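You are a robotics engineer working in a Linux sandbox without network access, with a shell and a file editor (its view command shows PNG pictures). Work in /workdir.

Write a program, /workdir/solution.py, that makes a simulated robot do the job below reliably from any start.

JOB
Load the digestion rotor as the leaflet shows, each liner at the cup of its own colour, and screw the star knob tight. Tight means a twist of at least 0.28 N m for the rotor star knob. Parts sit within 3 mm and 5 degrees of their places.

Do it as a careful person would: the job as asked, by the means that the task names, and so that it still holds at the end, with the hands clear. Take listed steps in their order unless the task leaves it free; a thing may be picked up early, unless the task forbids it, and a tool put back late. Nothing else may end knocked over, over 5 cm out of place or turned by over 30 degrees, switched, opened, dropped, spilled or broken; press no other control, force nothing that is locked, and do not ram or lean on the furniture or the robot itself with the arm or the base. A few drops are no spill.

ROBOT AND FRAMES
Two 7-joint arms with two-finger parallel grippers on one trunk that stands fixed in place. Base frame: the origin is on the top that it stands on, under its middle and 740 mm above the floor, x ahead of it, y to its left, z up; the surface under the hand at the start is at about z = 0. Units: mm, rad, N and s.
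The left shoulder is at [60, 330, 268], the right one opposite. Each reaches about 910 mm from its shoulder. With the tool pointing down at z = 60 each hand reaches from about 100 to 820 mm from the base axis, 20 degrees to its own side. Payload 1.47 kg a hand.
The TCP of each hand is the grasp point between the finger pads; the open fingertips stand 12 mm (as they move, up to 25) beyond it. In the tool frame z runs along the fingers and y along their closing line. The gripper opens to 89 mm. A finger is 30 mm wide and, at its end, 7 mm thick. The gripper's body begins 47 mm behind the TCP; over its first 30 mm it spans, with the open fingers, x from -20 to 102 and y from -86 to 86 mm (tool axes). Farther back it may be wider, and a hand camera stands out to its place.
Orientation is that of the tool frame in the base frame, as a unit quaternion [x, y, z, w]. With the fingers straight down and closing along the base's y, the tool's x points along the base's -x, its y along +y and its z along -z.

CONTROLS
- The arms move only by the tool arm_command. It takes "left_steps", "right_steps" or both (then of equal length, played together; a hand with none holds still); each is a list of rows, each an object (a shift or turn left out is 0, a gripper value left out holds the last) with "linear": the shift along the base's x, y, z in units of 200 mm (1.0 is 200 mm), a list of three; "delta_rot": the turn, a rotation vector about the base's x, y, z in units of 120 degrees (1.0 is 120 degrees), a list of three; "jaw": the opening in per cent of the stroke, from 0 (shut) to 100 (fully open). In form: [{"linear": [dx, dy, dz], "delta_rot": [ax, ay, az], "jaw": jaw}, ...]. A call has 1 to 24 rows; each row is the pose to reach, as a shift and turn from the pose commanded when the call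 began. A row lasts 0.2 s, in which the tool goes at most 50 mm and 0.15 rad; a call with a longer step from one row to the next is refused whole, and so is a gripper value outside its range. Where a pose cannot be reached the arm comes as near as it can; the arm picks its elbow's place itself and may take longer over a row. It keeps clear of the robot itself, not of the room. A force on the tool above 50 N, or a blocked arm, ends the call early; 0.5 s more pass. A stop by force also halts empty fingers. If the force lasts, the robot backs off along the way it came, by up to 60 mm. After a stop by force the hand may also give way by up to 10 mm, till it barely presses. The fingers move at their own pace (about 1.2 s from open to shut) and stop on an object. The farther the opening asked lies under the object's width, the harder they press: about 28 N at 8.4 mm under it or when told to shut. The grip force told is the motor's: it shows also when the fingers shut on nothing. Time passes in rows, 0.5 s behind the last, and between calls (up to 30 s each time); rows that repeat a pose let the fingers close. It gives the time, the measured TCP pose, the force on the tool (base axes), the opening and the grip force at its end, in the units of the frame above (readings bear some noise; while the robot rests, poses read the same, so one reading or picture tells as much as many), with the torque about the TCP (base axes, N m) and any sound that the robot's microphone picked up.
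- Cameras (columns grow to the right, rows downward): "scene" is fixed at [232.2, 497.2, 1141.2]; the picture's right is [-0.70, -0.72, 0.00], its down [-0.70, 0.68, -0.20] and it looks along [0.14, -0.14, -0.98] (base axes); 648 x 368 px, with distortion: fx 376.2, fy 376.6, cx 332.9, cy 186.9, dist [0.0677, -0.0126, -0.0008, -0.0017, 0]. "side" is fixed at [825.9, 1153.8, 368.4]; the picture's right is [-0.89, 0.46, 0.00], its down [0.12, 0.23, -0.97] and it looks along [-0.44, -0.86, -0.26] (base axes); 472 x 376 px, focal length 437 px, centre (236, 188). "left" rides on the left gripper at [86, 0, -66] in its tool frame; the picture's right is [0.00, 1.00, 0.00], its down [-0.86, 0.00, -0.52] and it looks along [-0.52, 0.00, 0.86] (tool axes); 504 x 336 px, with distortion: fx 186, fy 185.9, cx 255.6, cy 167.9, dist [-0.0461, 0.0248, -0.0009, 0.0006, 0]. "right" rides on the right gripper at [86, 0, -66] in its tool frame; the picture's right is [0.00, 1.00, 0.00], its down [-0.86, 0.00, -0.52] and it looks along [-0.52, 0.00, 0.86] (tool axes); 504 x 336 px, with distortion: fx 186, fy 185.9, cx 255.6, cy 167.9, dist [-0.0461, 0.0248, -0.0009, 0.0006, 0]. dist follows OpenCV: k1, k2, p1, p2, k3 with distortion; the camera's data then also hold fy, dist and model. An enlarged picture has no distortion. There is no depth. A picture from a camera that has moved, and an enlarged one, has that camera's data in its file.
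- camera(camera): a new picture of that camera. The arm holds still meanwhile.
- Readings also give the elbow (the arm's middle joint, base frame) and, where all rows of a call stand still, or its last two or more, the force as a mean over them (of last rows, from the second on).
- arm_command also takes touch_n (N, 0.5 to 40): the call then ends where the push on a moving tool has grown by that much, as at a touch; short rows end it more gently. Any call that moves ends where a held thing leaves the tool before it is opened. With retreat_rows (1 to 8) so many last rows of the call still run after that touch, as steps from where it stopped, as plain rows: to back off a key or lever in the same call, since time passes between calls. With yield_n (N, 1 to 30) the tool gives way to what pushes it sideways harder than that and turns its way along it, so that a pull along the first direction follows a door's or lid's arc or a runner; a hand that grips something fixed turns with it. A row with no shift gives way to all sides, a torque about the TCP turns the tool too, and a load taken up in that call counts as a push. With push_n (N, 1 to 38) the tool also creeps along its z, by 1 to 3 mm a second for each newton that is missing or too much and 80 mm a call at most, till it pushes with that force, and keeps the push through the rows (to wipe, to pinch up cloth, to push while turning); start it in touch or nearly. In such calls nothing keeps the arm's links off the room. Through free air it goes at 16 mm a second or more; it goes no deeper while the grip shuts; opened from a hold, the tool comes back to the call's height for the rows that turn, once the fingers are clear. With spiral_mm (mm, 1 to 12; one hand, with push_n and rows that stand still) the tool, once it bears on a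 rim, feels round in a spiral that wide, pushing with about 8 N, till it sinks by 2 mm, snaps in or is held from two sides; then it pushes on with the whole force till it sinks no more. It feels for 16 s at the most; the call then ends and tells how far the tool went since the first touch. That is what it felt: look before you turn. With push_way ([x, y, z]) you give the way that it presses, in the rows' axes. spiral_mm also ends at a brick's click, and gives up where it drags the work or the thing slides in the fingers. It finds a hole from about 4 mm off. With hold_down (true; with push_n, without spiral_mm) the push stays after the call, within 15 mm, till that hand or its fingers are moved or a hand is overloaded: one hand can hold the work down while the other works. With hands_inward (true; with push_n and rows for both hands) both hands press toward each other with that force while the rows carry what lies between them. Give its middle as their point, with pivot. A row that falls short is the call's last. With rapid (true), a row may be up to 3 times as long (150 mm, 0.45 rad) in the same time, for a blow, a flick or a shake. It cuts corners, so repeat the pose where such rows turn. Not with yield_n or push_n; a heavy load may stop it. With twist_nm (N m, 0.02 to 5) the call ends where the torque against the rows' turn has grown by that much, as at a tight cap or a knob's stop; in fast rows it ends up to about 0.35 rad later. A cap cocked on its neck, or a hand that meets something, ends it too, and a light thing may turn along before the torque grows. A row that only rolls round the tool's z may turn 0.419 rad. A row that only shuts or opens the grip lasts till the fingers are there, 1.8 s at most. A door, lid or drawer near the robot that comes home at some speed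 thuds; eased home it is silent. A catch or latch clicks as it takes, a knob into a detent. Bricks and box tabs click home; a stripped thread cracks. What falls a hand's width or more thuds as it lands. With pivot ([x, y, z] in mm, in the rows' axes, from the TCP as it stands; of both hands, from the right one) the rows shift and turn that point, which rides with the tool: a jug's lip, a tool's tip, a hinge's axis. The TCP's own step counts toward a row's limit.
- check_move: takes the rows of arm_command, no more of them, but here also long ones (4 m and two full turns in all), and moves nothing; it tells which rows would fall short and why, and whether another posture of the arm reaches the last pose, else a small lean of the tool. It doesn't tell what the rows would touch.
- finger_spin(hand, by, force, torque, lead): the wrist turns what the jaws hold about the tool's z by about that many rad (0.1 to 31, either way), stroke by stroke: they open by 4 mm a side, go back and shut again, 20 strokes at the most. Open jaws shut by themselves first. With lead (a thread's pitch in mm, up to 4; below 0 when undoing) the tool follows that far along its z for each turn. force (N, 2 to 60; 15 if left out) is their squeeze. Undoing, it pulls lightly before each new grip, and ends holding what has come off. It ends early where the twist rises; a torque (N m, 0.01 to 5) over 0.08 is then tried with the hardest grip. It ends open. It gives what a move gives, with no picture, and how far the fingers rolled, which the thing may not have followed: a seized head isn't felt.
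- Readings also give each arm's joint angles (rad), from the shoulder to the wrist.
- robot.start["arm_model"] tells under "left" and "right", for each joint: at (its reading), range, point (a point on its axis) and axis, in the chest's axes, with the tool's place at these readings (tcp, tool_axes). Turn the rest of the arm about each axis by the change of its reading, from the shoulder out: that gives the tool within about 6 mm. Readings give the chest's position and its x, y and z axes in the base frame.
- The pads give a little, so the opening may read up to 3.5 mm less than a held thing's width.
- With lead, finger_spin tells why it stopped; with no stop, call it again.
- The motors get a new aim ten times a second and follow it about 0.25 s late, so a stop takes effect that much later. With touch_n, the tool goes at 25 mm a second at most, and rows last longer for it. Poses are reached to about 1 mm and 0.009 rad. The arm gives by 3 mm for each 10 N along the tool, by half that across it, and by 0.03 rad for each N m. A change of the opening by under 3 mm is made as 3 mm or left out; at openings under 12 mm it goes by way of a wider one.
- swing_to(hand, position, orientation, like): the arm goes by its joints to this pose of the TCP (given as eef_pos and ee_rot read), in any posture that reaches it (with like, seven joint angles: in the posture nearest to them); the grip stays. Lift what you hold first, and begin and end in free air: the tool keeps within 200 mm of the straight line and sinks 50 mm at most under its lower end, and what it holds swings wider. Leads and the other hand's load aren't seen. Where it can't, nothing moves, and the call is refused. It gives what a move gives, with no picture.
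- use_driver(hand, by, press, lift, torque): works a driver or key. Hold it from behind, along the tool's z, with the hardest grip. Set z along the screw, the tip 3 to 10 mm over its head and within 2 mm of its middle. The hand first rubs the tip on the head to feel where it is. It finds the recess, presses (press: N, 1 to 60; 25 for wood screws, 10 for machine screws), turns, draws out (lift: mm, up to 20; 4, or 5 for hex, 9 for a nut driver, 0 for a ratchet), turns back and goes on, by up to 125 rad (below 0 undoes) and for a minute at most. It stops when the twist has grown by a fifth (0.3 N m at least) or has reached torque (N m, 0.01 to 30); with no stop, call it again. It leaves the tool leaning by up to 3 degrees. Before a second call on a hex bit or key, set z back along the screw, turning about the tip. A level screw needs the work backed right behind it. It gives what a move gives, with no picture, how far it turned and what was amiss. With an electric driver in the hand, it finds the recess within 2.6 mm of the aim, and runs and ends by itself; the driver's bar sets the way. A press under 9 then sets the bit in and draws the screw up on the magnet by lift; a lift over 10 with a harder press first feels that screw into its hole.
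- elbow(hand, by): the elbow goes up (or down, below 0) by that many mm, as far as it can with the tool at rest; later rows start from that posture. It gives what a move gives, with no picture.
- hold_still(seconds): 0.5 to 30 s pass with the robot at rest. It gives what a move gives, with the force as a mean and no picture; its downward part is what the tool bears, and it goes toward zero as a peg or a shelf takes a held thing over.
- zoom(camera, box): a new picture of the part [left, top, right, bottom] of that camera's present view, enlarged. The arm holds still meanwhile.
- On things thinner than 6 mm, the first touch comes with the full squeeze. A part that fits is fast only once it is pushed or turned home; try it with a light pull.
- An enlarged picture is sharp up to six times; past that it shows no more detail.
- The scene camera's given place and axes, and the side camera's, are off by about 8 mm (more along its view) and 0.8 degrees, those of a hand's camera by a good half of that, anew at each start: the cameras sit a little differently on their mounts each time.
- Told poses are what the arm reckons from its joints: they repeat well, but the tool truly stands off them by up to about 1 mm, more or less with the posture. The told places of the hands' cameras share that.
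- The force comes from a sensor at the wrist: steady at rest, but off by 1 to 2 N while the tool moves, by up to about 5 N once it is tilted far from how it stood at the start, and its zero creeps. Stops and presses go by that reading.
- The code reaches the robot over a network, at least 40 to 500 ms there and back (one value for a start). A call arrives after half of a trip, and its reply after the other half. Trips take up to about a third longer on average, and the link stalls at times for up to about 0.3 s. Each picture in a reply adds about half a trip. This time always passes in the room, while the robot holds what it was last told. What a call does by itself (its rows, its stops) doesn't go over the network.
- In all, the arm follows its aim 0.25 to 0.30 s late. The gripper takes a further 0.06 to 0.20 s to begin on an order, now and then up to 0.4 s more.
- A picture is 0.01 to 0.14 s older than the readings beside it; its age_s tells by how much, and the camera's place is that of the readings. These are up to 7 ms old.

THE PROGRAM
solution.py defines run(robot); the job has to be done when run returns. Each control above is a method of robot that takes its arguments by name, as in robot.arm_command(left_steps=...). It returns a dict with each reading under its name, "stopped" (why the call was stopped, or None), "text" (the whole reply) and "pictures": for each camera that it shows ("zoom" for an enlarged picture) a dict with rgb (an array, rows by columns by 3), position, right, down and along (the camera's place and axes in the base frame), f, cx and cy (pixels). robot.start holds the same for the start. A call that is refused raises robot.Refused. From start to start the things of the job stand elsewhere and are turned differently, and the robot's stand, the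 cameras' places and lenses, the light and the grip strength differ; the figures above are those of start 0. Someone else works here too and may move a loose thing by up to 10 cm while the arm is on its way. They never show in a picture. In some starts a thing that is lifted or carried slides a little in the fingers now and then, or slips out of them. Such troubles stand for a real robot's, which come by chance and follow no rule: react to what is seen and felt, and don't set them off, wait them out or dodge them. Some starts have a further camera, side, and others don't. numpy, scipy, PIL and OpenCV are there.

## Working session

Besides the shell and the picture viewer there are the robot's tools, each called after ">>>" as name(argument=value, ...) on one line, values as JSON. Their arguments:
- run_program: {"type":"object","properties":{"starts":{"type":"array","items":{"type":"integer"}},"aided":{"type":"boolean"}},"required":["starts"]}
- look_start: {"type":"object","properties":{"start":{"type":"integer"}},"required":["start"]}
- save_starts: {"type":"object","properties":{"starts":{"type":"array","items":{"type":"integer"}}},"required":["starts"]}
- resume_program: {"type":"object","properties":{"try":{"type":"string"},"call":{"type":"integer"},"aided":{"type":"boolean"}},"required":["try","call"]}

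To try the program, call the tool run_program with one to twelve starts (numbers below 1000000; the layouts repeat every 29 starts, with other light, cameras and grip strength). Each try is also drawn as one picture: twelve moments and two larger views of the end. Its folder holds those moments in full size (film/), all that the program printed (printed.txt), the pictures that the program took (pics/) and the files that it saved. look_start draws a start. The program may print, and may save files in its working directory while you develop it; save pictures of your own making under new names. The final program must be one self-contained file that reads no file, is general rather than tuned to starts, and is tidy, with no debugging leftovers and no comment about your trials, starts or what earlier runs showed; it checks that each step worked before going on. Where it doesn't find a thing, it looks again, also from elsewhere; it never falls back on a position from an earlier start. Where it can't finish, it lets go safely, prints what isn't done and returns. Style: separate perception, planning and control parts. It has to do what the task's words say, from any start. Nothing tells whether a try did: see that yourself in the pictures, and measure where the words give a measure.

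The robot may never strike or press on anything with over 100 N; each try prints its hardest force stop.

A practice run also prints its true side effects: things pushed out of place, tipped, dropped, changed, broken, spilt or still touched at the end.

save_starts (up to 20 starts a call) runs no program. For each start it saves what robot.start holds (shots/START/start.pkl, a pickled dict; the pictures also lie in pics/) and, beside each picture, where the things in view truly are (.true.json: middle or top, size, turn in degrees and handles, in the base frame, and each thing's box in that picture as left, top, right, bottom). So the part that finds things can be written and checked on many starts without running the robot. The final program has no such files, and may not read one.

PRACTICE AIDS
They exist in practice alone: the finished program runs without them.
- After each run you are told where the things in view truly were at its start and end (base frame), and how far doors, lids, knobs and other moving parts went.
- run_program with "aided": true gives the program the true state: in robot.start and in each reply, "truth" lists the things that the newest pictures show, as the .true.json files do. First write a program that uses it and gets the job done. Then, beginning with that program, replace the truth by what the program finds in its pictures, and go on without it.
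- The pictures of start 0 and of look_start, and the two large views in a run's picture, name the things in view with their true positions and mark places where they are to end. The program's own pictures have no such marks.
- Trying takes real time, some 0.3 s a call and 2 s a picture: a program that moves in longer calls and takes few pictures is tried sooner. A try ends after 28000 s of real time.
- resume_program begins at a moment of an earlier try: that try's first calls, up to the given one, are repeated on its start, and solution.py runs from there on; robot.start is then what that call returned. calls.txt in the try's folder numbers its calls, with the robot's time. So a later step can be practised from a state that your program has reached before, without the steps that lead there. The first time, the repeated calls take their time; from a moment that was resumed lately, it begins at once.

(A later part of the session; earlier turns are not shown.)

>>> run_program(starts=[337,333,335,340])

```text
start 337: the program ran to its end; ended at 462 s after 273 calls; force stops 0; side effects: none; picture: runs/074_start337/film.png
truly, at the start (base frame, mm): digestion rotor middle [382.0, 139.0, 84.0], turned -37.0 degrees; pressure sleeve middle [224.0, 283.0, 42.0], turned 58.0 degrees; red banded liner middle [272.0, -83.0, 52.0], turned -160.0 degrees; liner lid middle [356.0, 366.0, 14.0], turned -7.0 degrees; pressure sleeve middle [562.0, 229.0, 42.0], turned 75.0 degrees; yellow banded liner middle [235.0, 200.0, 52.0], turned 23.0 degrees; liner lid middle [473.0, 259.0, 14.0], turned -88.0 degrees; pressure sleeve middle [487.0, 626.0, 42.0], turned -175.0 degrees; green banded liner middle [269.0, -8.0, 52.0], turned 144.0 degrees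; liner lid middle [153.0, 221.0, 14.0], turned -77.0 degrees; pressure sleeve middle [614.0, 368.0, 42.0], turned 51.0 degrees; blue banded liner middle [166.0, 66.0, 52.0], turned -108.0 degrees; liner lid middle [206.0, -136.0, 14.0], turned -53.0 degrees; rotor clamping cross middle [477.0, 425.0, 15.0], turned 162.0 degrees; rotor star knob middle [108.0, 131.0, 11.0], turned -105.0 degrees; leaflet middle [544.0, -25.0, 133.0], turned -136.0 degrees
truly, at the end (base frame, mm): digestion rotor middle [382.0, 139.0, 84.0], turned -37.0 degrees; pressure sleeve middle [438.0, 147.0, 56.0], turned 73.0 degrees; red banded liner middle [272.0, -83.0, 52.0], turned -160.0 degrees; liner lid middle [356.0, 366.0, 14.0], turned -7.0 degrees; pressure sleeve middle [391.0, 83.0, 56.0], turned -32.0 degrees; yellow banded liner middle [235.0, 200.0, 52.0], turned 23.0 degrees; liner lid middle [473.0, 259.0, 14.0], turned -88.0 degrees; pressure sleeve middle [375.0, 194.0, 56.0], turned -107.0 degrees; green banded liner middle [269.0, -8.0, 52.0], turned 144.0 degrees; liner lid middle [153.0, 221.0, 14.0], turned -77.0 degrees; pressure sleeve middle [327.0, 130.0, 56.0], turned -111.0 degrees; blue banded liner middle [166.0, 66.0, 52.0], turned -108.0 degrees; liner lid middle [206.0, -136.0, 14.0], turned -53.0 degrees; rotor clamping cross middle [477.0, 425.0, 15.0], turned 162.0 degrees; rotor star knob middle [108.0, 131.0, 11.0], turned -105.0 degrees
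sleeve at the yellow cup: left leaning
sleeve at the green cup: left leaning
sleeve at the green cup: the part is no longer where it was
Stopped because test over. Not done: liner at the red cup, liner at the blue cup, liner at the yellow cup, liner at the green cup, lid at the red cup, lid at the blue cup, lid at the yellow cup, lid at the green cup, cross, knob, tightening the knob.
real 322 s, cpu 105 s, calls 273

start 333: the program ran to its end; ended at 620 s after 341 calls; force stops 0; side effects: none; picture: runs/074_start333/film.png
truly, at the start (base frame, mm): digestion rotor middle [355.0, -229.0, 84.0], turned -51.0 degrees; pressure sleeve middle [59.0, -202.0, 42.0], turned 25.0 degrees; red banded liner middle [707.0, -241.0, 52.0], turned -88.0 degrees; liner lid middle [433.0, -92.0, 14.0], turned -166.0 degrees; pressure sleeve middle [281.0, -65.0, 42.0], turned 150.0 degrees; yellow banded liner middle [470.0, -328.0, 52.0], turned -174.0 degrees; liner lid middle [246.0, -374.0, 14.0], turned -35.0 degrees; pressure sleeve middle [234.0, -141.0, 42.0], turned 5.0 degrees; green banded liner middle [540.0, -242.0, 52.0], turned -41.0 degrees; liner lid middle [632.0, -292.0, 14.0], turned -59.0 degrees; pressure sleeve middle [177.0, -38.0, 42.0], turned -112.0 degrees; blue banded liner middle [554.0, -372.0, 52.0], turned -147.0 degrees; liner lid middle [402.0, -405.0, 14.0], turned 143.0 degrees; rotor clamping cross middle [162.0, 133.0, 15.0], turned 85.0 degrees; rotor star knob middle [698.0, -458.0, 11.0], turned -10.0 degrees; leaflet middle [564.0, 0.0, 133.0], turned -44.0 degrees
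truly, at the end (base frame, mm): digestion rotor middle [355.0, -229.0, 84.0], turned -51.0 degrees; pressure sleeve middle [411.0, -235.0, 56.0], turned 29.0 degrees; red banded liner middle [707.0, -241.0, 52.0], turned -88.0 degrees; liner lid middle [433.0, -92.0, 14.0], turned -166.0 degrees; pressure sleeve middle [299.0, -223.0, 56.0], turned -116.0 degrees; yellow banded liner middle [470.0, -328.0, 52.0], turned -174.0 degrees; liner lid middle [246.0, -374.0, 14.0], turned -35.0 degrees; pressure sleeve middle [349.0, -285.0, 56.0], turned -102.0 degrees; green banded liner middle [540.0, -242.0, 52.0], turned -41.0 degrees; liner lid middle [632.0, -292.0, 14.0], turned -59.0 degrees; pressure sleeve middle [361.0, -174.0, 56.0], turned 0.0 degrees; blue banded liner middle [554.0, -372.0, 52.0], turned -147.0 degrees; liner lid middle [402.0, -405.0, 14.0], turned 143.0 degrees; rotor clamping cross middle [162.0, 133.0, 15.0], turned 85.0 degrees; rotor star knob middle [698.0, -458.0, 11.0], turned -10.0 degrees
sleeve at the blue cup: left leaning
sleeve at the blue cup: the part is no longer where it was
sleeve at the blue cup: the part is no longer where it was
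sleeve at the green cup: left leaning
sleeve at the green cup: the part is no longer where it was
sleeve at the green cup: the part is no longer where it was
sleeve at the green cup: the part is no longer where it was
Stopped because test over. Not done: liner at the red cup, liner at the yellow cup, liner at the blue cup, liner at the green cup, lid at the red cup, lid at the yellow cup, lid at the blue cup, lid at the green cup, cross, knob, tightening the knob.
real 405 s, cpu 140 s, calls 341

start 335: the program ran to its end; ended at 828 s after 497 calls; force stops 0; side effects: none; picture: runs/074_start335/film.png
truly, at the start (base frame, mm): digestion rotor middle [341.0, 211.0, 84.0], turned -137.0 degrees; pressure sleeve middle [693.0, 246.0, 42.0], turned -31.0 degrees; red banded liner middle [245.0, -77.0, 52.0], turned 136.0 degrees; liner lid middle [398.0, 334.0, 14.0], turned -139.0 degrees; pressure sleeve middle [574.0, 246.0, 42.0], turned 144.0 degrees; yellow banded liner middle [100.0, 171.0, 52.0], turned -64.0 degrees; liner lid middle [603.0, 356.0, 14.0], turned -76.0 degrees; pressure sleeve middle [633.0, 431.0, 42.0], turned 99.0 degrees; green banded liner middle [370.0, 42.0, 52.0], turned -135.0 degrees; liner lid middle [221.0, 356.0, 14.0], turned -173.0 degrees; pressure sleeve middle [263.0, 434.0, 42.0], turned 97.0 degrees; blue banded liner middle [228.0, 100.0, 52.0], turned -117.0 degrees; liner lid middle [297.0, -17.0, 14.0], turned 28.0 degrees; rotor clamping cross middle [497.0, 562.0, 15.0], turned 86.0 degrees; rotor star knob middle [132.0, -91.0, 11.0], turned -158.0 degrees; leaflet middle [531.0, -16.0, 133.0], turned -134.0 degrees
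truly, at the end (base frame, mm): digestion rotor middle [341.0, 211.0, 84.0], turned -137.0 degrees; pressure sleeve middle [339.0, 155.0, 56.0], turned -172.0 degrees; red banded liner middle [245.0, -77.0, 52.0], turned 136.0 degrees; liner lid middle [398.0, 334.0, 14.0], turned -139.0 degrees; pressure sleeve middle [284.0, 212.0, 56.0], turned 11.0 degrees; yellow banded liner middle [100.0, 171.0, 52.0], turned -64.0 degrees; liner lid middle [603.0, 356.0, 14.0], turned -76.0 degrees; pressure sleeve middle [397.0, 209.0, 56.0], turned 53.0 degrees; green banded liner middle [369.0, 39.0, 52.0], turned -134.0 degrees; liner lid middle [221.0, 356.0, 14.0], turned -173.0 degrees; pressure sleeve middle [343.0, 266.0, 56.0], turned 153.0 degrees; blue banded liner middle [228.0, 100.0, 52.0], turned -117.0 degrees; liner lid middle [297.0, -17.0, 14.0], turned 28.0 degrees; rotor clamping cross middle [497.0, 562.0, 15.0], turned 86.0 degrees; rotor star knob middle [132.0, -91.0, 11.0], turned -158.0 degrees
sleeve at the green cup: left leaning
sleeve at the blue cup: left leaning
sleeve at the blue cup: the part is no longer where it was
sleeve at the blue cup: the part is no longer where it was
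sleeve at the blue cup: the part is no longer where it was
sleeve at the blue cup: the part is no longer where it was
sleeve at the blue cup: the part is no longer where it was
sleeve at the blue cup: the part is no longer where it was
Stopped because test over. Not done: liner at the yellow cup, liner at the red cup, liner at the green cup, liner at the blue cup, lid at the yellow cup, lid at the red cup, lid at the green cup, lid at the blue cup, cross, knob, tightening the knob.
real 588 s, cpu 230 s, calls 497

start 340: the program ran to its end; ended at 482 s after 300 calls; force stops 0; side effects: none; picture: runs/074_start340/film.png
truly, at the start (base frame, mm): digestion rotor middle [330.0, -172.0, 84.0], turned -137.0 degrees; pressure sleeve middle [268.0, -365.0, 42.0], turned 110.0 degrees; red banded liner middle [557.0, -205.0, 52.0], turned 84.0 degrees; liner lid middle [294.0, 73.0, 14.0], turned 134.0 degrees; pressure sleeve middle [480.0, -125.0, 42.0], turned -70.0 degrees; yellow banded liner middle [455.0, -345.0, 52.0], turned -6.0 degrees; liner lid middle [197.0, -105.0, 14.0], turned -37.0 degrees; pressure sleeve middle [48.0, -183.0, 42.0], turned -171.0 degrees; green banded liner middle [496.0, -234.0, 52.0], turned -159.0 degrees; liner lid middle [393.0, -423.0, 14.0], turned 82.0 degrees; pressure sleeve middle [196.0, -313.0, 42.0], turned -135.0 degrees; blue banded liner middle [546.0, -466.0, 52.0], turned 145.0 degrees; liner lid middle [349.0, -475.0, 14.0], turned 99.0 degrees; rotor clamping cross middle [170.0, 108.0, 15.0], turned 49.0 degrees; rotor star knob middle [609.0, -366.0, 11.0], turned -107.0 degrees; leaflet middle [591.0, -32.0, 133.0], turned -45.0 degrees
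truly, at the end (base frame, mm): digestion rotor middle [329.0, -173.0, 84.0], turned -136.0 degrees; pressure sleeve middle [328.0, -229.0, 56.0], turned 69.0 degrees; red banded liner middle [557.0, -205.0, 52.0], turned 84.0 degrees; liner lid middle [294.0, 73.0, 14.0], turned 134.0 degrees; pressure sleeve middle [273.0, -172.0, 56.0], turned 91.0 degrees; yellow banded liner middle [455.0, -345.0, 52.0], turned -6.0 degrees; liner lid middle [197.0, -105.0, 14.0], turned -37.0 degrees; pressure sleeve middle [331.0, -117.0, 56.0], turned 3.0 degrees; green banded liner middle [496.0, -234.0, 52.0], turned -159.0 degrees; liner lid middle [393.0, -423.0, 14.0], turned 82.0 degrees; pressure sleeve middle [382.0, -193.0, 64.0], turned -129.0 degrees; blue banded liner middle [546.0, -466.0, 52.0], turned 145.0 degrees; liner lid middle [349.0, -475.0, 14.0], turned 99.0 degrees; rotor clamping cross middle [170.0, 108.0, 15.0], turned 49.0 degrees; rotor star knob middle [609.0, -366.0, 11.0], turned -107.0 degrees
sleeve at the red cup: left leaning
sleeve at the red cup: the part has slid in the fingers
sleeve at the red cup: the part stopped 12 mm short of its seat
sleeve at the red cup: the part has left the fingers
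sleeve at the blue cup: left leaning
sleeve at the blue cup: the way down to the part is not free
Stopped because the part for the sleeve at the blue cup is out of reach. Not done: sleeve at the blue cup, liner at the yellow cup, liner at the green cup, liner at the red cup, liner at the blue cup, lid at the yellow cup, lid at the green cup, lid at the red cup, lid at the blue cup, cross, knob, tightening the knob.
real 317 s, cpu 92 s, calls 300
```

```bash
cd /workdir && for s in 333 335; do echo == $s; awk '/LEAN/{p=1} p' runs/074_start$s/log.txt | grep -v "pic \|swung\|arrived\|elbow\|fallen?\|TRACE\|coloured\|measure\|held \|TEXT" | cut -c1-150 | grep -v "found .* 0\.[0-5][0-9] None" | head -64; done
```

```text
== 333
103 LEAN -100 16.40 [ 378.72 -179.47   65.7 ]
107     [call 107 arm_command] stopped in row 19 (right hand): the force on the tool changed by as much as was asked; the commanded pose now lies on t
107 LEAN down [-0.3   0.3  -0.87]
110 PRINT sleeve at the blue cup: left leaning
120 found sleeve [ 378.77 -178.53   66.25] 69.33 0.69 None True True 0.20
120 choice right 8.22 False
125 review fallen sleeve [ 361.41 -181.58   55.55] [-17.36  -3.06 -10.71] 51.50 0.66
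125 pick sleeve None [ 328.61 -179.45   29.4 ] moved [-17.36  -3.06 -10.71] 0.66 [  0.41 365.76  94.19  -0.48   0.     0.52  -0.  ]
130 confirm sleeve 0.51 [-3.54 -3.61  0.31] 0.86
130 PRINT sleeve at the blue cup: the part is no longer where it was
134 review fallen sleeve [ 359.   -183.3    56.35] [-2.4  -1.71  0.8 ] 51.44 0.68
134 choice right -2.54 False
138 review fallen sleeve [ 361.06 -183.21   55.19] [ 2.05  0.09 -1.16] 50.86 0.76
138 pick sleeve None [ 328.51 -181.87   28.68] moved [ 2.05  0.09 -1.16] 0.76 [  0.41 366.87  93.72  -0.45  -0.     0.79   0.  ]
142 confirm sleeve 0.57 [ 1.49  8.28 10.82] 0.88
142 PRINT sleeve at the blue cup: the part is no longer where it was
146 review fallen sleeve [ 305.64 -187.1    39.22] [-55.42  -3.89 -15.97] 58.00 0.39
146 gone sleeve [ 328.51 -181.87   28.68] 0.39
153 found sleeve [ 376.51 -180.77   70.7 ] 82.09 0.62 None True True 0.43
153 choice right 7.95 False
157 review fallen sleeve [ 360.41 -183.49   62.79] [-16.09  -2.72  -7.91] 59.52 0.68
157 pick sleeve None [ 324.22 -182.88   41.48] moved [-16.09  -2.72  -7.91] 0.68 [  0.41 365.19  95.55  -0.43  -0.     0.26   0.  ]
162 confirm sleeve 0.72 [-1.27 -1.75 -0.33] 1.00
164 gripped 42.00 28.1 [1.2 4.8 2.7]
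167 set down sleeve [280.23 -63.8   -0.  ] 0.00 [  0.85 341.91  77.42   1.25  -0.    -0.55  -0.  ]
173     [call 173 arm_command] stopped in row 8 (right hand): the force on the tool changed by as much as was asked; the commanded pose now lies on th
173   down [ 0.71  0.37 -0.61] [-0.6 -0.7  0.6] [ 1.15 -0.13 -0.54  2.71  0.84  0.66 -2.2 ]
175 choice right 12.99 True
178 pick sleeve None [278.94 -64.24   0.  ] moved [-2.17 -0.35  0.  ] 0.93 [  0.88 345.37  66.08  -0.09   0.     0.17  -0.  ]
182 confirm sleeve 0.95 [ 0.28  0.4  -0.62] 1.00
184 confirm sleeve 0.87 [-0.21  0.03 -0.35] 1.00
185 gripped 39.10 22.5 [ 0.3 -1.   1. ]
187 put sleeve at the blue cup 15.37 [  0.48 338.69  80.08   0.89  -0.     0.17   0.  ]
191   off [-0.65  0.51 57.64] 0.37 [ 0.47 -0.22  0.08  2.53 -0.13  0.95 -0.74]
194     [call 194 arm_command] stopped in row 12 (right hand): the force on the tool changed by as much as was asked; the commanded pose now lies on t
194   down True short 0.54 [-0.29  0.26  0.54] [ 0.5 -0.8  1. ] 39.10
197   seated sleeve at the blue cup [1.07 0.1  0.41] 0.08
197 choice right 10.84 True
201 pick sleeve None [  58.15 -203.57    0.  ] moved [-0.39 -1.61  0.27] 0.90 [  1.59 128.72  67.71  -0.01   0.     0.35  -0.  ]
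205 confirm sleeve 0.92 [ 0.41  0.28 -0.4 ] 1.00
207 confirm sleeve 0.93 [ 0.49 -0.43 -0.18] 1.00
208 gripped 40.00 23.8 [ 0.3 -0.6  1.5]
210 put sleeve at the green cup 16.78 [  0.26 364.15  81.61   0.15   0.     0.36  -0.  ]
214   off [ 1.37  0.16 57.62] 0.53 [ 0.71  0.05 -0.43  2.22 -0.02  1.23 -0.12]
214 LEAN 100 15.78 [ 407.95 -215.44   65.7 ]
218 LEAN down [-0.11  0.26 -1.45]
221 PRINT sleeve at the green cup: left leaning
230 found sleeve [ 408.24 -217.4    68.09] 75.90 0.61 None True True 0.28
230 choice right -56.83 False
236 review fallen sleeve [ 409.29 -221.51   53.53] [  1.05  -4.11 -14.56] 80.42 0.43
236 gone sleeve [ 408.76 -258.13   57.86] 0.43
238 PRINT sleeve at the green cup: the part is no longer where it was
251 found sleeve [ 411.68 -220.91   44.96] 40.34 0.61 None True True 0.03
251 choice right -37.24 False
255 review fallen sleeve [ 414.37 -225.9    46.3 ] [ 2.69 -4.99  1.34] 31.04 0.57
255 pick sleeve None [ 417.24 -247.37   10.31] moved [ 2.69 -4.99  1.34] 0.57 [  0.34 373.15  98.35   1.36   0.     0.26  -0.  ]
260 confirm sleeve 0.50 [-5.14 -2.8   0.15] 0.82
260 PRINT sleeve at the green cup: the part is no longer where it was
264 review fallen sleeve [ 408.12 -243.44   39.9 ] [ -6.26 -17.54  -6.39] 38.72 0.47
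264 gone sleeve [ 417.24 -247.37   10.31] 0.47
276 found sleeve [ 412.97 -219.42   45.39] 38.10 0.63 None True True 0.10
276 choice right -36.38 False
282 review fallen sleeve [ 409.51 -216.45   46.85] [-3.46  2.97  1.46] 38.70 0.57
282 pick sleeve None [ 412.45 -242.54   14.07] moved [-3.46  2.97  1.46] 0.57 [  0.38 372.81  96.    -1.48   0.    -0.26   0.  ]
== 335
110 LEAN 100 16.52 [357.89 158.9   65.7 ]
114     [call 114 arm_command] stopped in row 19 (left hand): the force on the tool changed by as much as was asked; the commanded pose now lies on th
114 LEAN down [-0.96 -0.55 -0.96]
117 PRINT sleeve at the green cup: left leaning
126 found sleeve [381.24  89.06  20.  ] 90.00 0.74 None True True 0.00
126 choice right -65.14 False
136 sight rotor 0.85 [336.95 207.88   0.97] 1.54
138 sight rotor 0.86 [335.59 212.83   1.02] 1.54
140 sight rotor 0.84 [340.26 215.13   0.85] 1.54
142 sight rotor 0.89 [342.93 210.19   0.7 ] 1.54
142 calibration right [-2.03  0.56 -2.24] [3.09 1.04 1.9 ] 0.17 [0.85 0.86 0.84 0.89]
151 review fallen sleeve [380.33  89.32  19.76] [-0.91  0.26 -0.24] 90.03 0.79
151 pick sleeve None [341.77 105.96  19.78] moved [-0.91  0.26 -0.24] 0.79 [  0.85 538.58  33.23   1.89   0.    -0.26   0.  ]
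155 confirm sleeve 0.84 [ 0.27  0.2  -0.15] 1.00
157 gripped 39.00 23.6 [-0.1  0.   0.3]
160 set down sleeve [236.48  12.15  20.  ] 90.00 [  1.31 383.43  34.42  -1.66   0.    -0.26  -0.  ]
170     [call 170 arm_command] stopped in row 7 (right hand): the force on the tool changed by as much as was asked; the commanded pose now lies on th
170   down [ 0.22 -0.14  0.09] [0.2 0.  0.2] [ 1.5   0.15 -0.1   2.51 -0.47  0.58  2.15]
179 found sleeve [195.77  23.22  20.  ] 90.00 0.84 None True True 0.00
179 choice right -1.63 False
187 review fallen sleeve [196.42  23.13  18.7 ] [ 0.66 -0.08 -1.3 ] 90.34 0.89
187 pick sleeve None [156.92  37.41  18.95] moved [ 0.66 -0.08 -1.3 ] 0.89 [  1.25 378.58  33.77   1.54  -0.     0.52   0.  ]
191 confirm sleeve 0.80 [-0.04  0.73  0.86] 1.00
193 gripped 40.00 24.5 [-0.1  0.3  0.6]
196 set down sleeve [500.18 345.22  -0.  ] 0.00 [  0.98 797.57  59.77   0.94   0.    -1.04   0.  ]
205     [call 205 arm_command] stopped in row 8 (right hand): the force on the tool changed by as much as was asked; the commanded pose now lies on th
205   down [0.61 0.6  1.14] [0.2 0.3 1.1] [ 0.62  1.3   0.4   0.83  0.84  0.83 -1.79]
207 choice left 13.13 True
219 pick sleeve None [693.42 246.55   0.  ] moved [0.72 2.29 0.  ] 0.85 [ -0.13 639.18  66.08   1.18   0.     0.17  -0.  ]
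223 confirm sleeve 0.81 [-0.66 -0.14 -0.62] 1.00
225 confirm sleeve 0.75 [-0.94 -0.95 -0.98] 1.00
226 gripped 40.00 25.3 [-0.1  0.8  1.4]
228 put sleeve at the green cup 15.72 [ -0.57 330.01  80.88  -0.86  -0.     0.17   0.  ]
233   off [ 0.43 -0.26 57.33] 0.36 [ 0.07 -0.29  0.56  2.57  0.03  0.94 -0.84]
236     [call 236 arm_command] stopped in row 11 (left hand): the force on the tool changed by as much as was asked; the commanded pose now lies on th
236   down True short -0.05 [ 0.74 -0.58 -0.05] [0.2 0.7 0.8] 40.00
239   seated sleeve at the green cup [-1.29 -0.85  0.25] 0.09
239 choice left 13.99 True
242 pick sleeve None [502.03 345.23   0.  ] moved [ 2.26 -0.28  0.  ] 0.88 [  0.03 443.21  66.08   0.05  -0.     0.17   0.  ]
246 confirm sleeve 0.91 [-0.4   0.   -0.78] 1.00
248 confirm sleeve 0.92 [-1.14 -0.08 -0.82] 1.00
249 gripped 39.70 24.8 [0.1 0.9 1.6]
251 put sleeve at the blue cup 16.67 [ -0.34 358.62  80.69   0.22   0.     0.18  -0.  ]
255   off [ 0.49  0.57 57.34] 0.43 [-0.16 -0.13  0.47  2.41  0.11  1.02  0.12]
255 LEAN 70 16.99 [402.9  228.05  65.7 ]
259 LEAN down [-0.07 -1.08 -1.55]
262 PRINT sleeve at the blue cup: left leaning
271 found sleeve [404.   226.79  65.94] 74.83 0.62 None True True 0.29
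271 choice left 11.71 False
276 review fallen sleeve [394.53 207.07  55.94] [ -9.47 -19.72  -9.99] 55.48 0.49
276 gone sleeve [382.59 192.37  54.95] 0.49
277 PRINT sleeve at the blue cup: the part is no longer where it was
312 found sleeve [405.24 225.62  63.92] 78.58 0.60 None True True 0.34
312 choice left 7.23 False
317 review fallen sleeve [406.21 204.83  58.32] [  0.97 -20.79  -5.6 ] 55.47 0.66
317 pick sleeve None [400.21 170.75  34.52] moved [  0.97 -20.79  -5.6 ] 0.66 [ -0.24 363.48  94.41   1.64  -0.     0.79  -0.  ]
321 confirm sleeve 0.48 [-7.17  4.94  6.86] 0.89
321 PRINT sleeve at the blue cup: the part is no longer where it was
325 review fallen sleeve [416.32 201.81  72.59] [10.11 -3.01 14.27] 66.79 0.55
325 choice left 9.85 False
331 review fallen sleeve [412.37 215.17  74.93] [-3.94 13.36  2.33] 50.33 0.29
331 gone sleeve [418.72 163.28  56.04] 0.29
332 PRINT sleeve at the blue cup: the part is no longer where it was
341 found sleeve [402.82 224.2   67.27] 70.39 0.65 None True True 0.34
```

```bash
cd /workdir && for s in 340; do echo == $s; awk '/LEAN/{p=1} p' runs/074_start$s/log.txt | grep -v "pic \|swung\|arrived\|elbow\|fallen?\|TRACE\|coloured\|measure\|TEXT" | cut -c1-150 | grep -v "found .* 0\.[0-5][0-9] None" | head -90; done
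```

```text
== 340
109 LEAN 70 16.96 [ 312.98 -109.1    65.7 ]
113 LEAN down [ 0.49 -0.09 -0.76]
116 PRINT sleeve at the red cup: left leaning
126 found sleeve [ 315.01 -109.99   65.7 ] 74.53 0.63 None True True 0.40
126 choice right 11.12 False
130 review fallen sleeve [ 312.69 -107.15   58.37] [-2.32  2.84 -7.32] 87.70 0.56
130 pick sleeve None [274.81 -89.08  56.69] moved [-2.32  2.84 -7.32] 0.56 [  0.81 325.59  72.24  -1.26   0.    -0.52  -0.  ]
135 confirm sleeve 0.41 [-0.07  0.61  0.91] 1.00
137 gripped 38.10 20.6 [-0.4  0.3 -0.7]
140 held 0.66 shift [22.44 -0.18  9.86] turn [  0.18 -18.98  -0.03] gap 38.10
140 set down sleeve [244.51 -15.83  -0.  ] 0.00 [  1.04 378.41  71.93   0.01  -0.     0.76   0.  ]
143 held 0.70 shift [ 6.04 -0.14  1.2 ] turn [  0.87 -15.07   0.03] gap 38.10
143 PRINT sleeve at the red cup: the part has slid in the fingers
145 put sleeve at the red cup 16.17 [  0.67 346.91  87.41   0.55   0.01   0.5   -0.  ]
147 held 0.82 shift [ 2.64 -0.16  0.73] turn [ -0.59 -19.36  -0.02] gap 38.10
149 held 0.82 shift [-0.11  0.33 -0.03] turn [0.07 0.04 0.  ] gap 38.10
149   off [ 0.19  0.57 57.86] 0.30 [ 1.02 -0.26 -0.32  2.54 -0.21  1.   -0.38]
152     [call 152 arm_command] stopped in row 2 (right hand): the force on the tool changed by as much as was asked; the commanded pose now lies on th
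153     [call 153 arm_command] stopped in row 3 (right hand): the force on the tool changed by as much as was asked; the commanded pose now lies on th
154     [call 154 arm_command] stopped in row 7 (right hand): the force on the tool changed by as much as was asked; the commanded pose now lies on th
155     [call 155 arm_command] stopped in row 1 (right hand): the force on the tool changed by as much as was asked; the commanded pose now lies on th
156 held 0.86 shift [ 0.13 -0.23  0.08] turn [-0.03 -0.19 -0.  ] gap 38.30
156   down True short 12.43 [-0.16  0.85 12.35] [ 1.7  4.2 -2. ] 38.30
157 PRINT sleeve at the red cup: the part stopped 12 mm short of its seat
162 sight rotor 0.90 [ 328.51 -172.66    0.01] -0.03
163 PRINT sleeve at the red cup: the part has left the fingers
163 lost at [ 337.75 -141.3   264.2 ] 30.50
172 found sleeve [299.41 -22.33  20.  ] 90.00 0.84 None True True 0.00
175 review fallen sleeve [300.48 -22.14  20.18] [1.07 0.19 0.18] 90.11 0.72
181   seated sleeve at the yellow cup [-0.11 -1.84  0.11] 0.30
182   seated sleeve at the green cup [-0.04 -1.33  0.46] 0.26
182 choice right -5.51 False
188 review fallen sleeve [299.54 -22.14  19.5 ] [-0.94 -0.   -0.67] 89.89 0.84
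188 pick sleeve None [280.59  15.34  19.42] moved [-0.94 -0.   -0.67] 0.84 [  0.83 377.36  40.55   1.21   0.    -0.52   0.  ]
192 confirm sleeve 0.85 [ 0.91  0.26 -0.04] 1.00
194 gripped 39.20 17.2 [ 0.1 -1.3  0. ]
197 held 0.88 shift [ 0.24 -0.08 -0.21] turn [-0.    0.27 -0.  ] gap 39.20
197 set down sleeve [244.51 -15.83   0.  ] 0.00 [  0.99 375.63  73.94  -0.99   0.     1.05  -0.  ]
200 held 0.91 shift [ 0.33 -0.01  0.28] turn [-0.05 -0.22 -0.  ] gap 39.20
203     [call 203 arm_command] stopped in row 8 (right hand): the force on the tool changed by as much as was asked; the commanded pose now lies on th
203   down [ 0.35  0.06 -0.04] [-0.5 -0.8  0.3] [0.49 0.61 0.17 1.89 0.48 1.57 0.44]
205 choice right 13.59 True
208 pick sleeve None [245.44 -16.92   0.  ] moved [ 0.77 -1.14  0.  ] 0.91 [  1.04 364.85  66.08   0.     0.     0.17  -0.  ]
212 confirm sleeve 0.80 [ 0.27  0.77 -0.33] 1.00
214 confirm sleeve 0.79 [ 0.14  0.51 -0.23] 1.00
215 gripped 39.70 19.7 [ 0.   0.1 -0.2]
217 put sleeve at the red cup 15.64 [  0.67 344.46  80.23   0.87  -0.     0.17   0.  ]
219 held 0.93 shift [-0.32 -0.38 -0.15] turn [-0.38  0.27 -0.  ] gap 39.70
221 held 0.91 shift [ 0.08 -0.52 -0.02] turn [-0.27  0.2  -0.  ] gap 39.70
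221   off [-0.14  1.1  57.07] 0.34 [ 0.57 -0.2   0.17  2.51 -0.12  0.95 -0.73]
224     [call 224 arm_command] stopped in row 12 (right hand): the force on the tool changed by as much as was asked; the commanded pose now lies on t
224   down True short 0.37 [0.65 0.17 0.37] [-0.2  0.1  0.1] 39.70
227   seated sleeve at the red cup [ 0.28  1.92 -0.57] 1.15
227 choice right 11.20 True
230 pick sleeve None [ 195.02 -312.5     0.  ] moved [1.77 1.76 0.  ] 0.88 [  0.13 138.26  67.71  -0.13  -0.     0.35   0.  ]
234 confirm sleeve 0.90 [ 0.42  0.07 -0.26] 1.00
236 confirm sleeve 0.92 [-0.21 -0.01 -0.02] 1.00
237 gripped 39.70 18.9 [-0.3 -0.1  0.3]
239 put sleeve at the blue cup 16.92 [  0.45 362.19  81.35   0.06   0.     0.35  -0.  ]
241 held 0.82 shift [0.07 0.14 0.07] turn [-0.03 -0.07  0.  ] gap 39.70
243 held 0.87 shift [0.15 0.4  0.02] turn [ 0.15 -0.1   0.  ] gap 39.70
243   off [-0.2   0.27 56.54] 0.10 [ 0.27  0.04  0.19  2.23 -0.02  1.22 -0.03]
243 LEAN -95 16.95 [ 381.81 -194.04   65.7 ]
247     [call 247 arm_command] stopped in row 19 (right hand): the force on the tool changed by as much as was asked; the commanded pose now lies on t
247 LEAN down [ 0.81  0.95 -0.41]
250 PRINT sleeve at the blue cup: left leaning
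260 found sleeve [ 382.61 -196.77   59.52] 71.15 0.61 None True True 0.23
260 choice right -27.27 False
265 review fallen sleeve [ 376.37 -183.43   69.17] [-6.24 13.34  9.65] 54.39 0.87
265 PRINT sleeve at the blue cup: the way down to the part is not free
268 review fallen sleeve [ 376.42 -184.09   69.65] [ 0.05 -0.66  0.48] 54.54 0.78
282 review fallen sleeve [ 386.23 -195.42   44.59] [  9.8  -11.33 -25.06] 42.01 0.70
285 review fallen sleeve [ 379.24 -200.08   45.09] [-6.99 -4.66  0.5 ] 39.71 0.72
288 review fallen sleeve [ 375.99 -193.43   45.16] [-3.24  6.65  0.07] 39.35 0.63
292 review fallen sleeve [ 380.99 -189.76   45.15] [ 4.99  3.67 -0.01] 39.40 0.66
292 PRINT Stopped because the part for the sleeve at the blue cup is out of reach. Not done: sleeve at the blue cup, liner at the yellow cup, liner at
```

```bash
cd /workdir && sed -n 1,253p src/c_outline.py
```

```text
# ---- Outlines, and their fit to a picture ---------------------------------------------

def uprights(feet, bottom, top, count):
    """Points and tangents along upright lines."""
    points = (feet[:, None] + np.linspace(bottom, top, count)[:, None] * UP).reshape(-1, 3)
    return points, np.tile(UP, (len(points), 1))


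def flanks(radius, bottom, top, count, eye):
    """Points and tangents along the two silhouette lines of an upright cylinder."""
    aside = np.arccos(min(radius / max(np.hypot(eye[0], eye[1]), 1e-6), 1.0))
    return uprights(radius * toward(heading(eye) + np.array([aside, -aside])), bottom, top, count)


def lobes(radius, depth, z, count):
    """Points and tangents round a five-lobed outline."""
    angles = np.arange(count) * 2 * np.pi / count
    radii = (radius + depth * np.cos(5 * angles))[:, None]
    tangents = radii * toward(angles + np.pi / 2) - 5 * depth * np.sin(5 * angles)[:, None] * toward(angles)
    return radii * toward(angles) + z * UP, tangents / np.linalg.norm(tangents, axis=1, keepdims=True)


RIMS = {SLEEVE: ((20.0, 84, 50), (17.5, 84, 50), (20.0, 0, 36), (17.5, 0, 36)),   # radius, height, points
        LINER: ((16.0, 104, 46), (13.6, 104, 46), (16.0, 100.4, 24), (16.0, 85.4, 30), (15.6, 0, 36)),
        LID: ((17.6, 13, 50), (18.0, 8.5, 40), (9.0, 13, 32), (7.5, 28, 26), (11.3, 0, 36), (12.6, 8, 20))}
FLANKS = {SLEEVE: ((20.0, 4, 80),),   # radius, bottom, top
          LINER: ((16.0, 6, 99),),
          LID: ((9.0, 14, 25), (12.6, 2.5, 7), (18.0, 9, 12))}


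def edges_of(kind, eye):
    """The edges of a thing in its own frame, hidden ones included, for a camera at `eye`."""
    quarters = np.arange(4) * np.pi / 2

    def endwise(z):
        return abs(unit(eye - z * UP)[2])

    if kind in RIMS:
        spacing = (1.5 if kind is LID else 3.0) * (1 + 1.3 * endwise(kind.height / 2) ** 2)
        rims = [arc(radius, z, int(count * min(0.15 + 1.6 * endwise(z), 0.35 + 0.65 * endwise(z))))
                for radius, z, count in RIMS[kind]]
        return rims + [flanks(radius, bottom, top, int((top - bottom) / spacing) + 2, eye)
                       for radius, bottom, top in FLANKS[kind]]
    if kind is CROSS:
        rings = [(angle, CUP_CIRCLE * toward(angle)) for angle in quarters]
        return ([arc(24.0, 30, 48), arc(5.4, 30, 24)] + [arc(9.7, 10, 16, centre) for _, centre in rings]
                + [arc(19.0, 10, 20, centre, angle, 4.6) for angle, centre in rings])
    if kind is KNOB:
        if unit(eye)[2] > 0.5:
            return [lobes(20.2, 1.7, 21.3, 80), lobes(4.9, 0.4, 21.3, 25)]
        dense, star = 0.4 + 0.6 * endwise(14), lobes(20.2, 1.7, 0, 80)[0]
        aside = wrap(heading(star - eye) - heading(-eye))
        rims = [lobes(20.2, 1.7, z, int(80 * dense)) for z in (8.1, 21.3)]
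        rims += [arc(radius, 0, int(3 * radius * dense)) for radius in (6.0, 10.0)]
        sides = [uprights(star[[aside.argmin(), aside.argmax()]], 9, 20, 9), flanks(10.0, 1, 6, 4, eye)]
        return rims + sides * int(endwise(14) < 0.9)
    cups = [(centre, heading(eye - centre)) for centre in CUP_CIRCLE * toward(quarters)]
    return ([arc(PLATE_RADIUS, PLATE_TOP, 60), arc(PLATE_RADIUS, 0, 20, middle=heading(eye), span=2.0),
             arc(SPINDLE_TIP, SPINDLE_TOP, 24)]
            + [arc(CUP_OUTER, PLATE_TOP, 16, centre, facing, 2.6) for centre, facing in cups]
            + [arc(CUP_OUTER, CUP_TOP, 24, centre, facing + np.pi, 3.5) for centre, facing in cups]
            + [arc(CUP_INNER, CUP_TOP, 24, centre, facing, 3.5) for centre, facing in cups])


def hidden(points, eye, things, shrink=0.8):
    """Which points lie behind one of the things, seen from `eye`."""
    blocked = np.zeros(len(points), bool)
    for thing in things:
        back = thing.pose.inverse()
        start = back.place(points)
        ray = back.place(eye) - start
        rise = np.where(np.abs(ray[:, 2]) < 1e-6, 1e-6, ray[:, 2])
        for x, y, radius, bottom, top in thing.kind.solids:
            ends = (np.array([[bottom + shrink], [top - shrink]]) - start[:, 2]) / rise
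            first, last = np.maximum(ends.min(0), 0), np.minimum(ends.max(0), 1)
            offset = start[:, :2] - [x, y]
            nearest = np.clip(-(offset * ray[:, :2]).sum(1) / ((ray[:, :2] ** 2).sum(1) + 1e-9), first, last)
            off_axis = np.linalg.norm(offset + nearest[:, None] * ray[:, :2], axis=1)
            blocked |= (first < last) & (off_axis < radius - shrink)
    return blocked


def outline(picture, thing, others):
    """The edge points and tangents of a thing that the camera can see, in the thing's frame."""
    eye = picture.pose.p
    points, tangents = map(np.vstack, zip(*edges_of(thing.kind, thing.pose.inverse().place(eye))))
    visible = ~hidden(thing.pose.place(points), eye, [thing, *others])
    return points[visible], tangents[visible]


def edge_normals(picture, pose, points, tangents):
    pixels = picture.project(pose.place(points))
    along = picture.project(pose.place(points + 0.2 * tangents)) - pixels
    along /= np.linalg.norm(along, axis=1, keepdims=True) + 1e-9
    return pixels, np.column_stack([-along[:, 1], along[:, 0]])


def edge_scores(picture, pose, points, tangents, shifts, step):
    """How well the picture's edges follow the given ones, up to 1, for each shift of these."""
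    _, normals = edge_normals(picture, pose, points, tangents)
    doubled = np.column_stack([normals[:, 0] ** 2 - normals[:, 1] ** 2, 2 * normals[:, 0] * normals[:, 1]])
    directions = picture.edge_directions(0.5 * step * picture.scale(pose.place(points.mean(0))))
    found = sample(directions, picture.project(pose.place(points)[None] + shifts[:, None]))
    return (found * doubled).sum(2).mean(1)


def outline_scores(picture, thing, others, shifts, step):
    points, tangents = outline(picture, thing, others)
    if len(points) < 20:
        return np.zeros(len(shifts))
    return edge_scores(picture, thing.pose, points, tangents, shifts, step)


def slide_to_fit(picture, thing, others, reach, step, turns=(np.eye(3),), axes=np.eye(3)[:2]):
    """The best place of a thing among shifts along two axes and turns about its middle."""
    steps = np.arange(-round(reach / step), round(reach / step) + 1) * step
    shifts = np.array(list(itertools.product(steps, steps))) @ axes
    best = replace(thing, score=-1.0)
    for turned in map(thing.turned, turns):
        scores = outline_scores(picture, turned, others, shifts, step)
        if scores.max() > best.score:
            best = replace(turned.shifted(shifts[scores.argmax()]), score=float(scores.max()))
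    return best


def settle(picture, thing, others, reach, any_yaw=False):
    """The place of a thing with known height and tilt to about half a mm, from a guess within `reach`."""
    yaws = np.arange(0, thing.kind.period, 0.08) if any_yaw else np.linspace(-0.1, 0.1, 5)
    for step in (3.0, 1.5, 0.5)[int(reach < 10):]:
        turns = [turn(yaw) for yaw in (yaws if thing.kind.period or thing.toppled else [0])]
        thing = slide_to_fit(picture, thing, others, reach, step, turns)
        reach, yaws = step, np.linspace(-0.06, 0.06, 7)
    return thing


def settle_at_any_depth(picture, thing, others, reach, depth):
    """Like settle, for a camera whose distance from the thing is in doubt by `depth`."""
    ray = unit(thing.pose.p - picture.pose.p)
    return best_scoring(settle(picture, thing.shifted(shift * ray), others, reach)
                        for shift in np.arange(-depth, depth + 1, 3.0))


def nearest_edges(picture, thing, others, width):
    """Outline points, each with the strongest edge within `width` mm of it, its normal, and pixels per mm."""
    points, tangents = outline(picture, thing, others)
    pixels, normals = edge_normals(picture, thing.pose, points, tangents)
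    scale = picture.scale(thing.middle)
    half = max(round(width * scale), 2) + 1
    across = np.arange(-half, half + 0.1, 0.5)
    profiles = sample(picture.smooth(0.8), pixels[:, None] + across[None, :, None] * normals[:, None])
    slopes = np.linalg.norm(profiles[:, 2:] - profiles[:, :-2], axis=2)
    peak, rows = slopes[:, 1:-1].argmax(1) + 1, np.arange(len(points))
    before, at, after = slopes[rows, peak - 1], slopes[rows, peak], slopes[rows, peak + 1]
    offsets = across[peak + 1] + 0.25 * (before - after) / np.minimum(before - 2 * at + after, -1e-9)
    good = picture.inside(pixels, half + 1) & (at >= before) & (at >= after) & (at > 0.025)
    return points[good], (pixels + offsets[:, None] * normals)[good], normals[good], scale


def robust_solve(residuals, x, slack, softness, rounds):
    """Gauss-Newton steps on residuals in mm with outliers played down; x is drawn to 0 by its slack."""
    for _ in range(rounds):
        r = residuals(x)
        if len(r) < 12:
            break
        jacobian = np.column_stack([(residuals(x + delta) - r) / 1e-4 for delta in 1e-4 * np.eye(len(x))])
        weights = 3.0 / (1 + (r / softness) ** 2)
        weighted = jacobian.T * weights
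        x = x - np.linalg.solve(weighted @ jacobian + np.diag(slack ** -2), weighted @ r + x / slack ** 2)
    return x


ON_TABLE = np.array([1e-4, 1e-4, 0.3, 20.0, 20.0, 1e-3])   # how far a pose may turn and shift, in its own axes
STANDING = np.array([1e-4, 1e-4, 0.3, 20.0, 20.0, 0.5])
LEANING = np.array([0.02, 0.02, 0.3, 20.0, 20.0, 1.0])
UPRIGHT = np.array([1e-4, 1e-4, 0.3, 20.0, 20.0, 20.0])
SLIDING = np.array([0.01, 0.01, 0.1, 0.2, 20.0, 20.0])
HELD = np.array([0.03, 0.03, 0.3, 20.0, 20.0, 20.0])
FREE = np.array([0.3, 0.3, 0.3, 20.0, 20.0, 20.0])
MOUNT_SLACK = np.array([0.01, 0.01, 0.01, 5.0, 5.0, 10.0])
POSTURE_SLACK = 0.3


def nudged(pose, x):
    return pose @ Pose(x[3:6], spin(x[:3]))


def fit_pose(picture, thing, others, slack, frame=None):
    """The pose of a thing to a fraction of a pixel, from a guess within a mm.

    The slack is given in `frame`, or else in the thing's own.
    """
    x, frame = np.zeros(6), frame or thing.pose
    within = frame.inverse() @ thing.pose
    slack = slack if thing.kind.period else slack * [1, 1, 1e-3, 1, 1, 1]
    for width in (1.2, 0.8, 0.5, 0.4):
        guess = replace(thing, pose=nudged(frame, x) @ within)
        points, edges, normals, scale = nearest_edges(picture, guess, others, width)

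        def residuals(x):
            return ((picture.project((nudged(frame, x) @ within).place(points)) - edges) * normals).sum(1) / scale

        x = robust_solve(residuals, x, slack, max(width / 3, 0.4 / scale), 2)
    thing = replace(thing, pose=nudged(frame, x) @ within)
    return replace(thing, score=float(outline_scores(picture, thing, others, np.zeros((1, 3)), 0.5)[0]))


def fit_mount(sightings, first, riders):
    """Corrects a camera's mount from pictures of one standing thing, each with the thing as it appears in it.

    `riders` are the things on it, in its frame.
    Returns the thing where it truly stands, and the median misfit of its edges in mm.
    """
    pictures = [picture for picture, _ in sightings]
    mount = pictures[0].mount
    matches = [nearest_edges(picture, thing, carried(thing.pose, riders), 0.8) for picture, thing in sightings]
    slack = np.concatenate([ON_TABLE, MOUNT_SLACK, np.full(3 * len(pictures), POSTURE_SLACK)])
    x = np.zeros(len(slack))

    def poses(x):
        mount[:] = x[6:12]
        return [nudged(first.pose, x).shifted(shift) for shift in x[12:].reshape(-1, 3)]

    def residuals(x):
        return np.concatenate([((picture.project(pose.place(points)) - edges) * normals).sum(1) / scale
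                               for picture, pose, (points, edges, normals, scale) in zip(pictures, poses(x), matches)])

    for softness in (20.0, 2.0, 0.5):
        x = robust_solve(residuals, x, slack, softness, 2)
    for width in (0.8, 0.5):
        matches = [nearest_edges(picture, replace(first, pose=pose), carried(pose, riders), width)
                   for picture, pose in zip(pictures, poses(x))]
        x = robust_solve(residuals, x, slack, width / 3, 2)
    misfit = float(np.median(np.abs(residuals(x))))
    return replace(first, pose=nudged(first.pose, x)), misfit


def find_loaded_rotor(picture, rotor, riders, colours):
    """The rotor with these things on it, which may have been shifted and turned since it was last seen."""
    found = settle(picture, rotor, carried(rotor.pose, riders), 15.0)
    if found.score > 0.45:
        return found
    found = best_scoring([found, settle(picture, rotor, carried(rotor.pose, riders), 120.0, any_yaw=True)])
    votes = np.zeros(4)
    for cup, centre in enumerate(CUP_CIRCLE * toward(np.arange(4) * np.pi / 2)):
        points = found.pose.place(arc((CUP_OUTER + CUP_INNER) / 2, CUP_TOP, 36, centre)[0])
        points = points[~hidden(points, picture.pose.p, carried(found.pose, riders))]
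        hue, saturation = hue_and_saturation(sample(picture.rgb, picture.project(np.vstack([points, found.top]))))
        for colour in hue_gaps(hue[saturation > 0.4]).argmin(1):
            votes[(cup - colours.index(list(HUES)[colour])) % 4] += 1
    return replace(found, pose=found.pose @ Pose.standing(0, 0, yaw=votes.argmax() * np.pi / 2))
```

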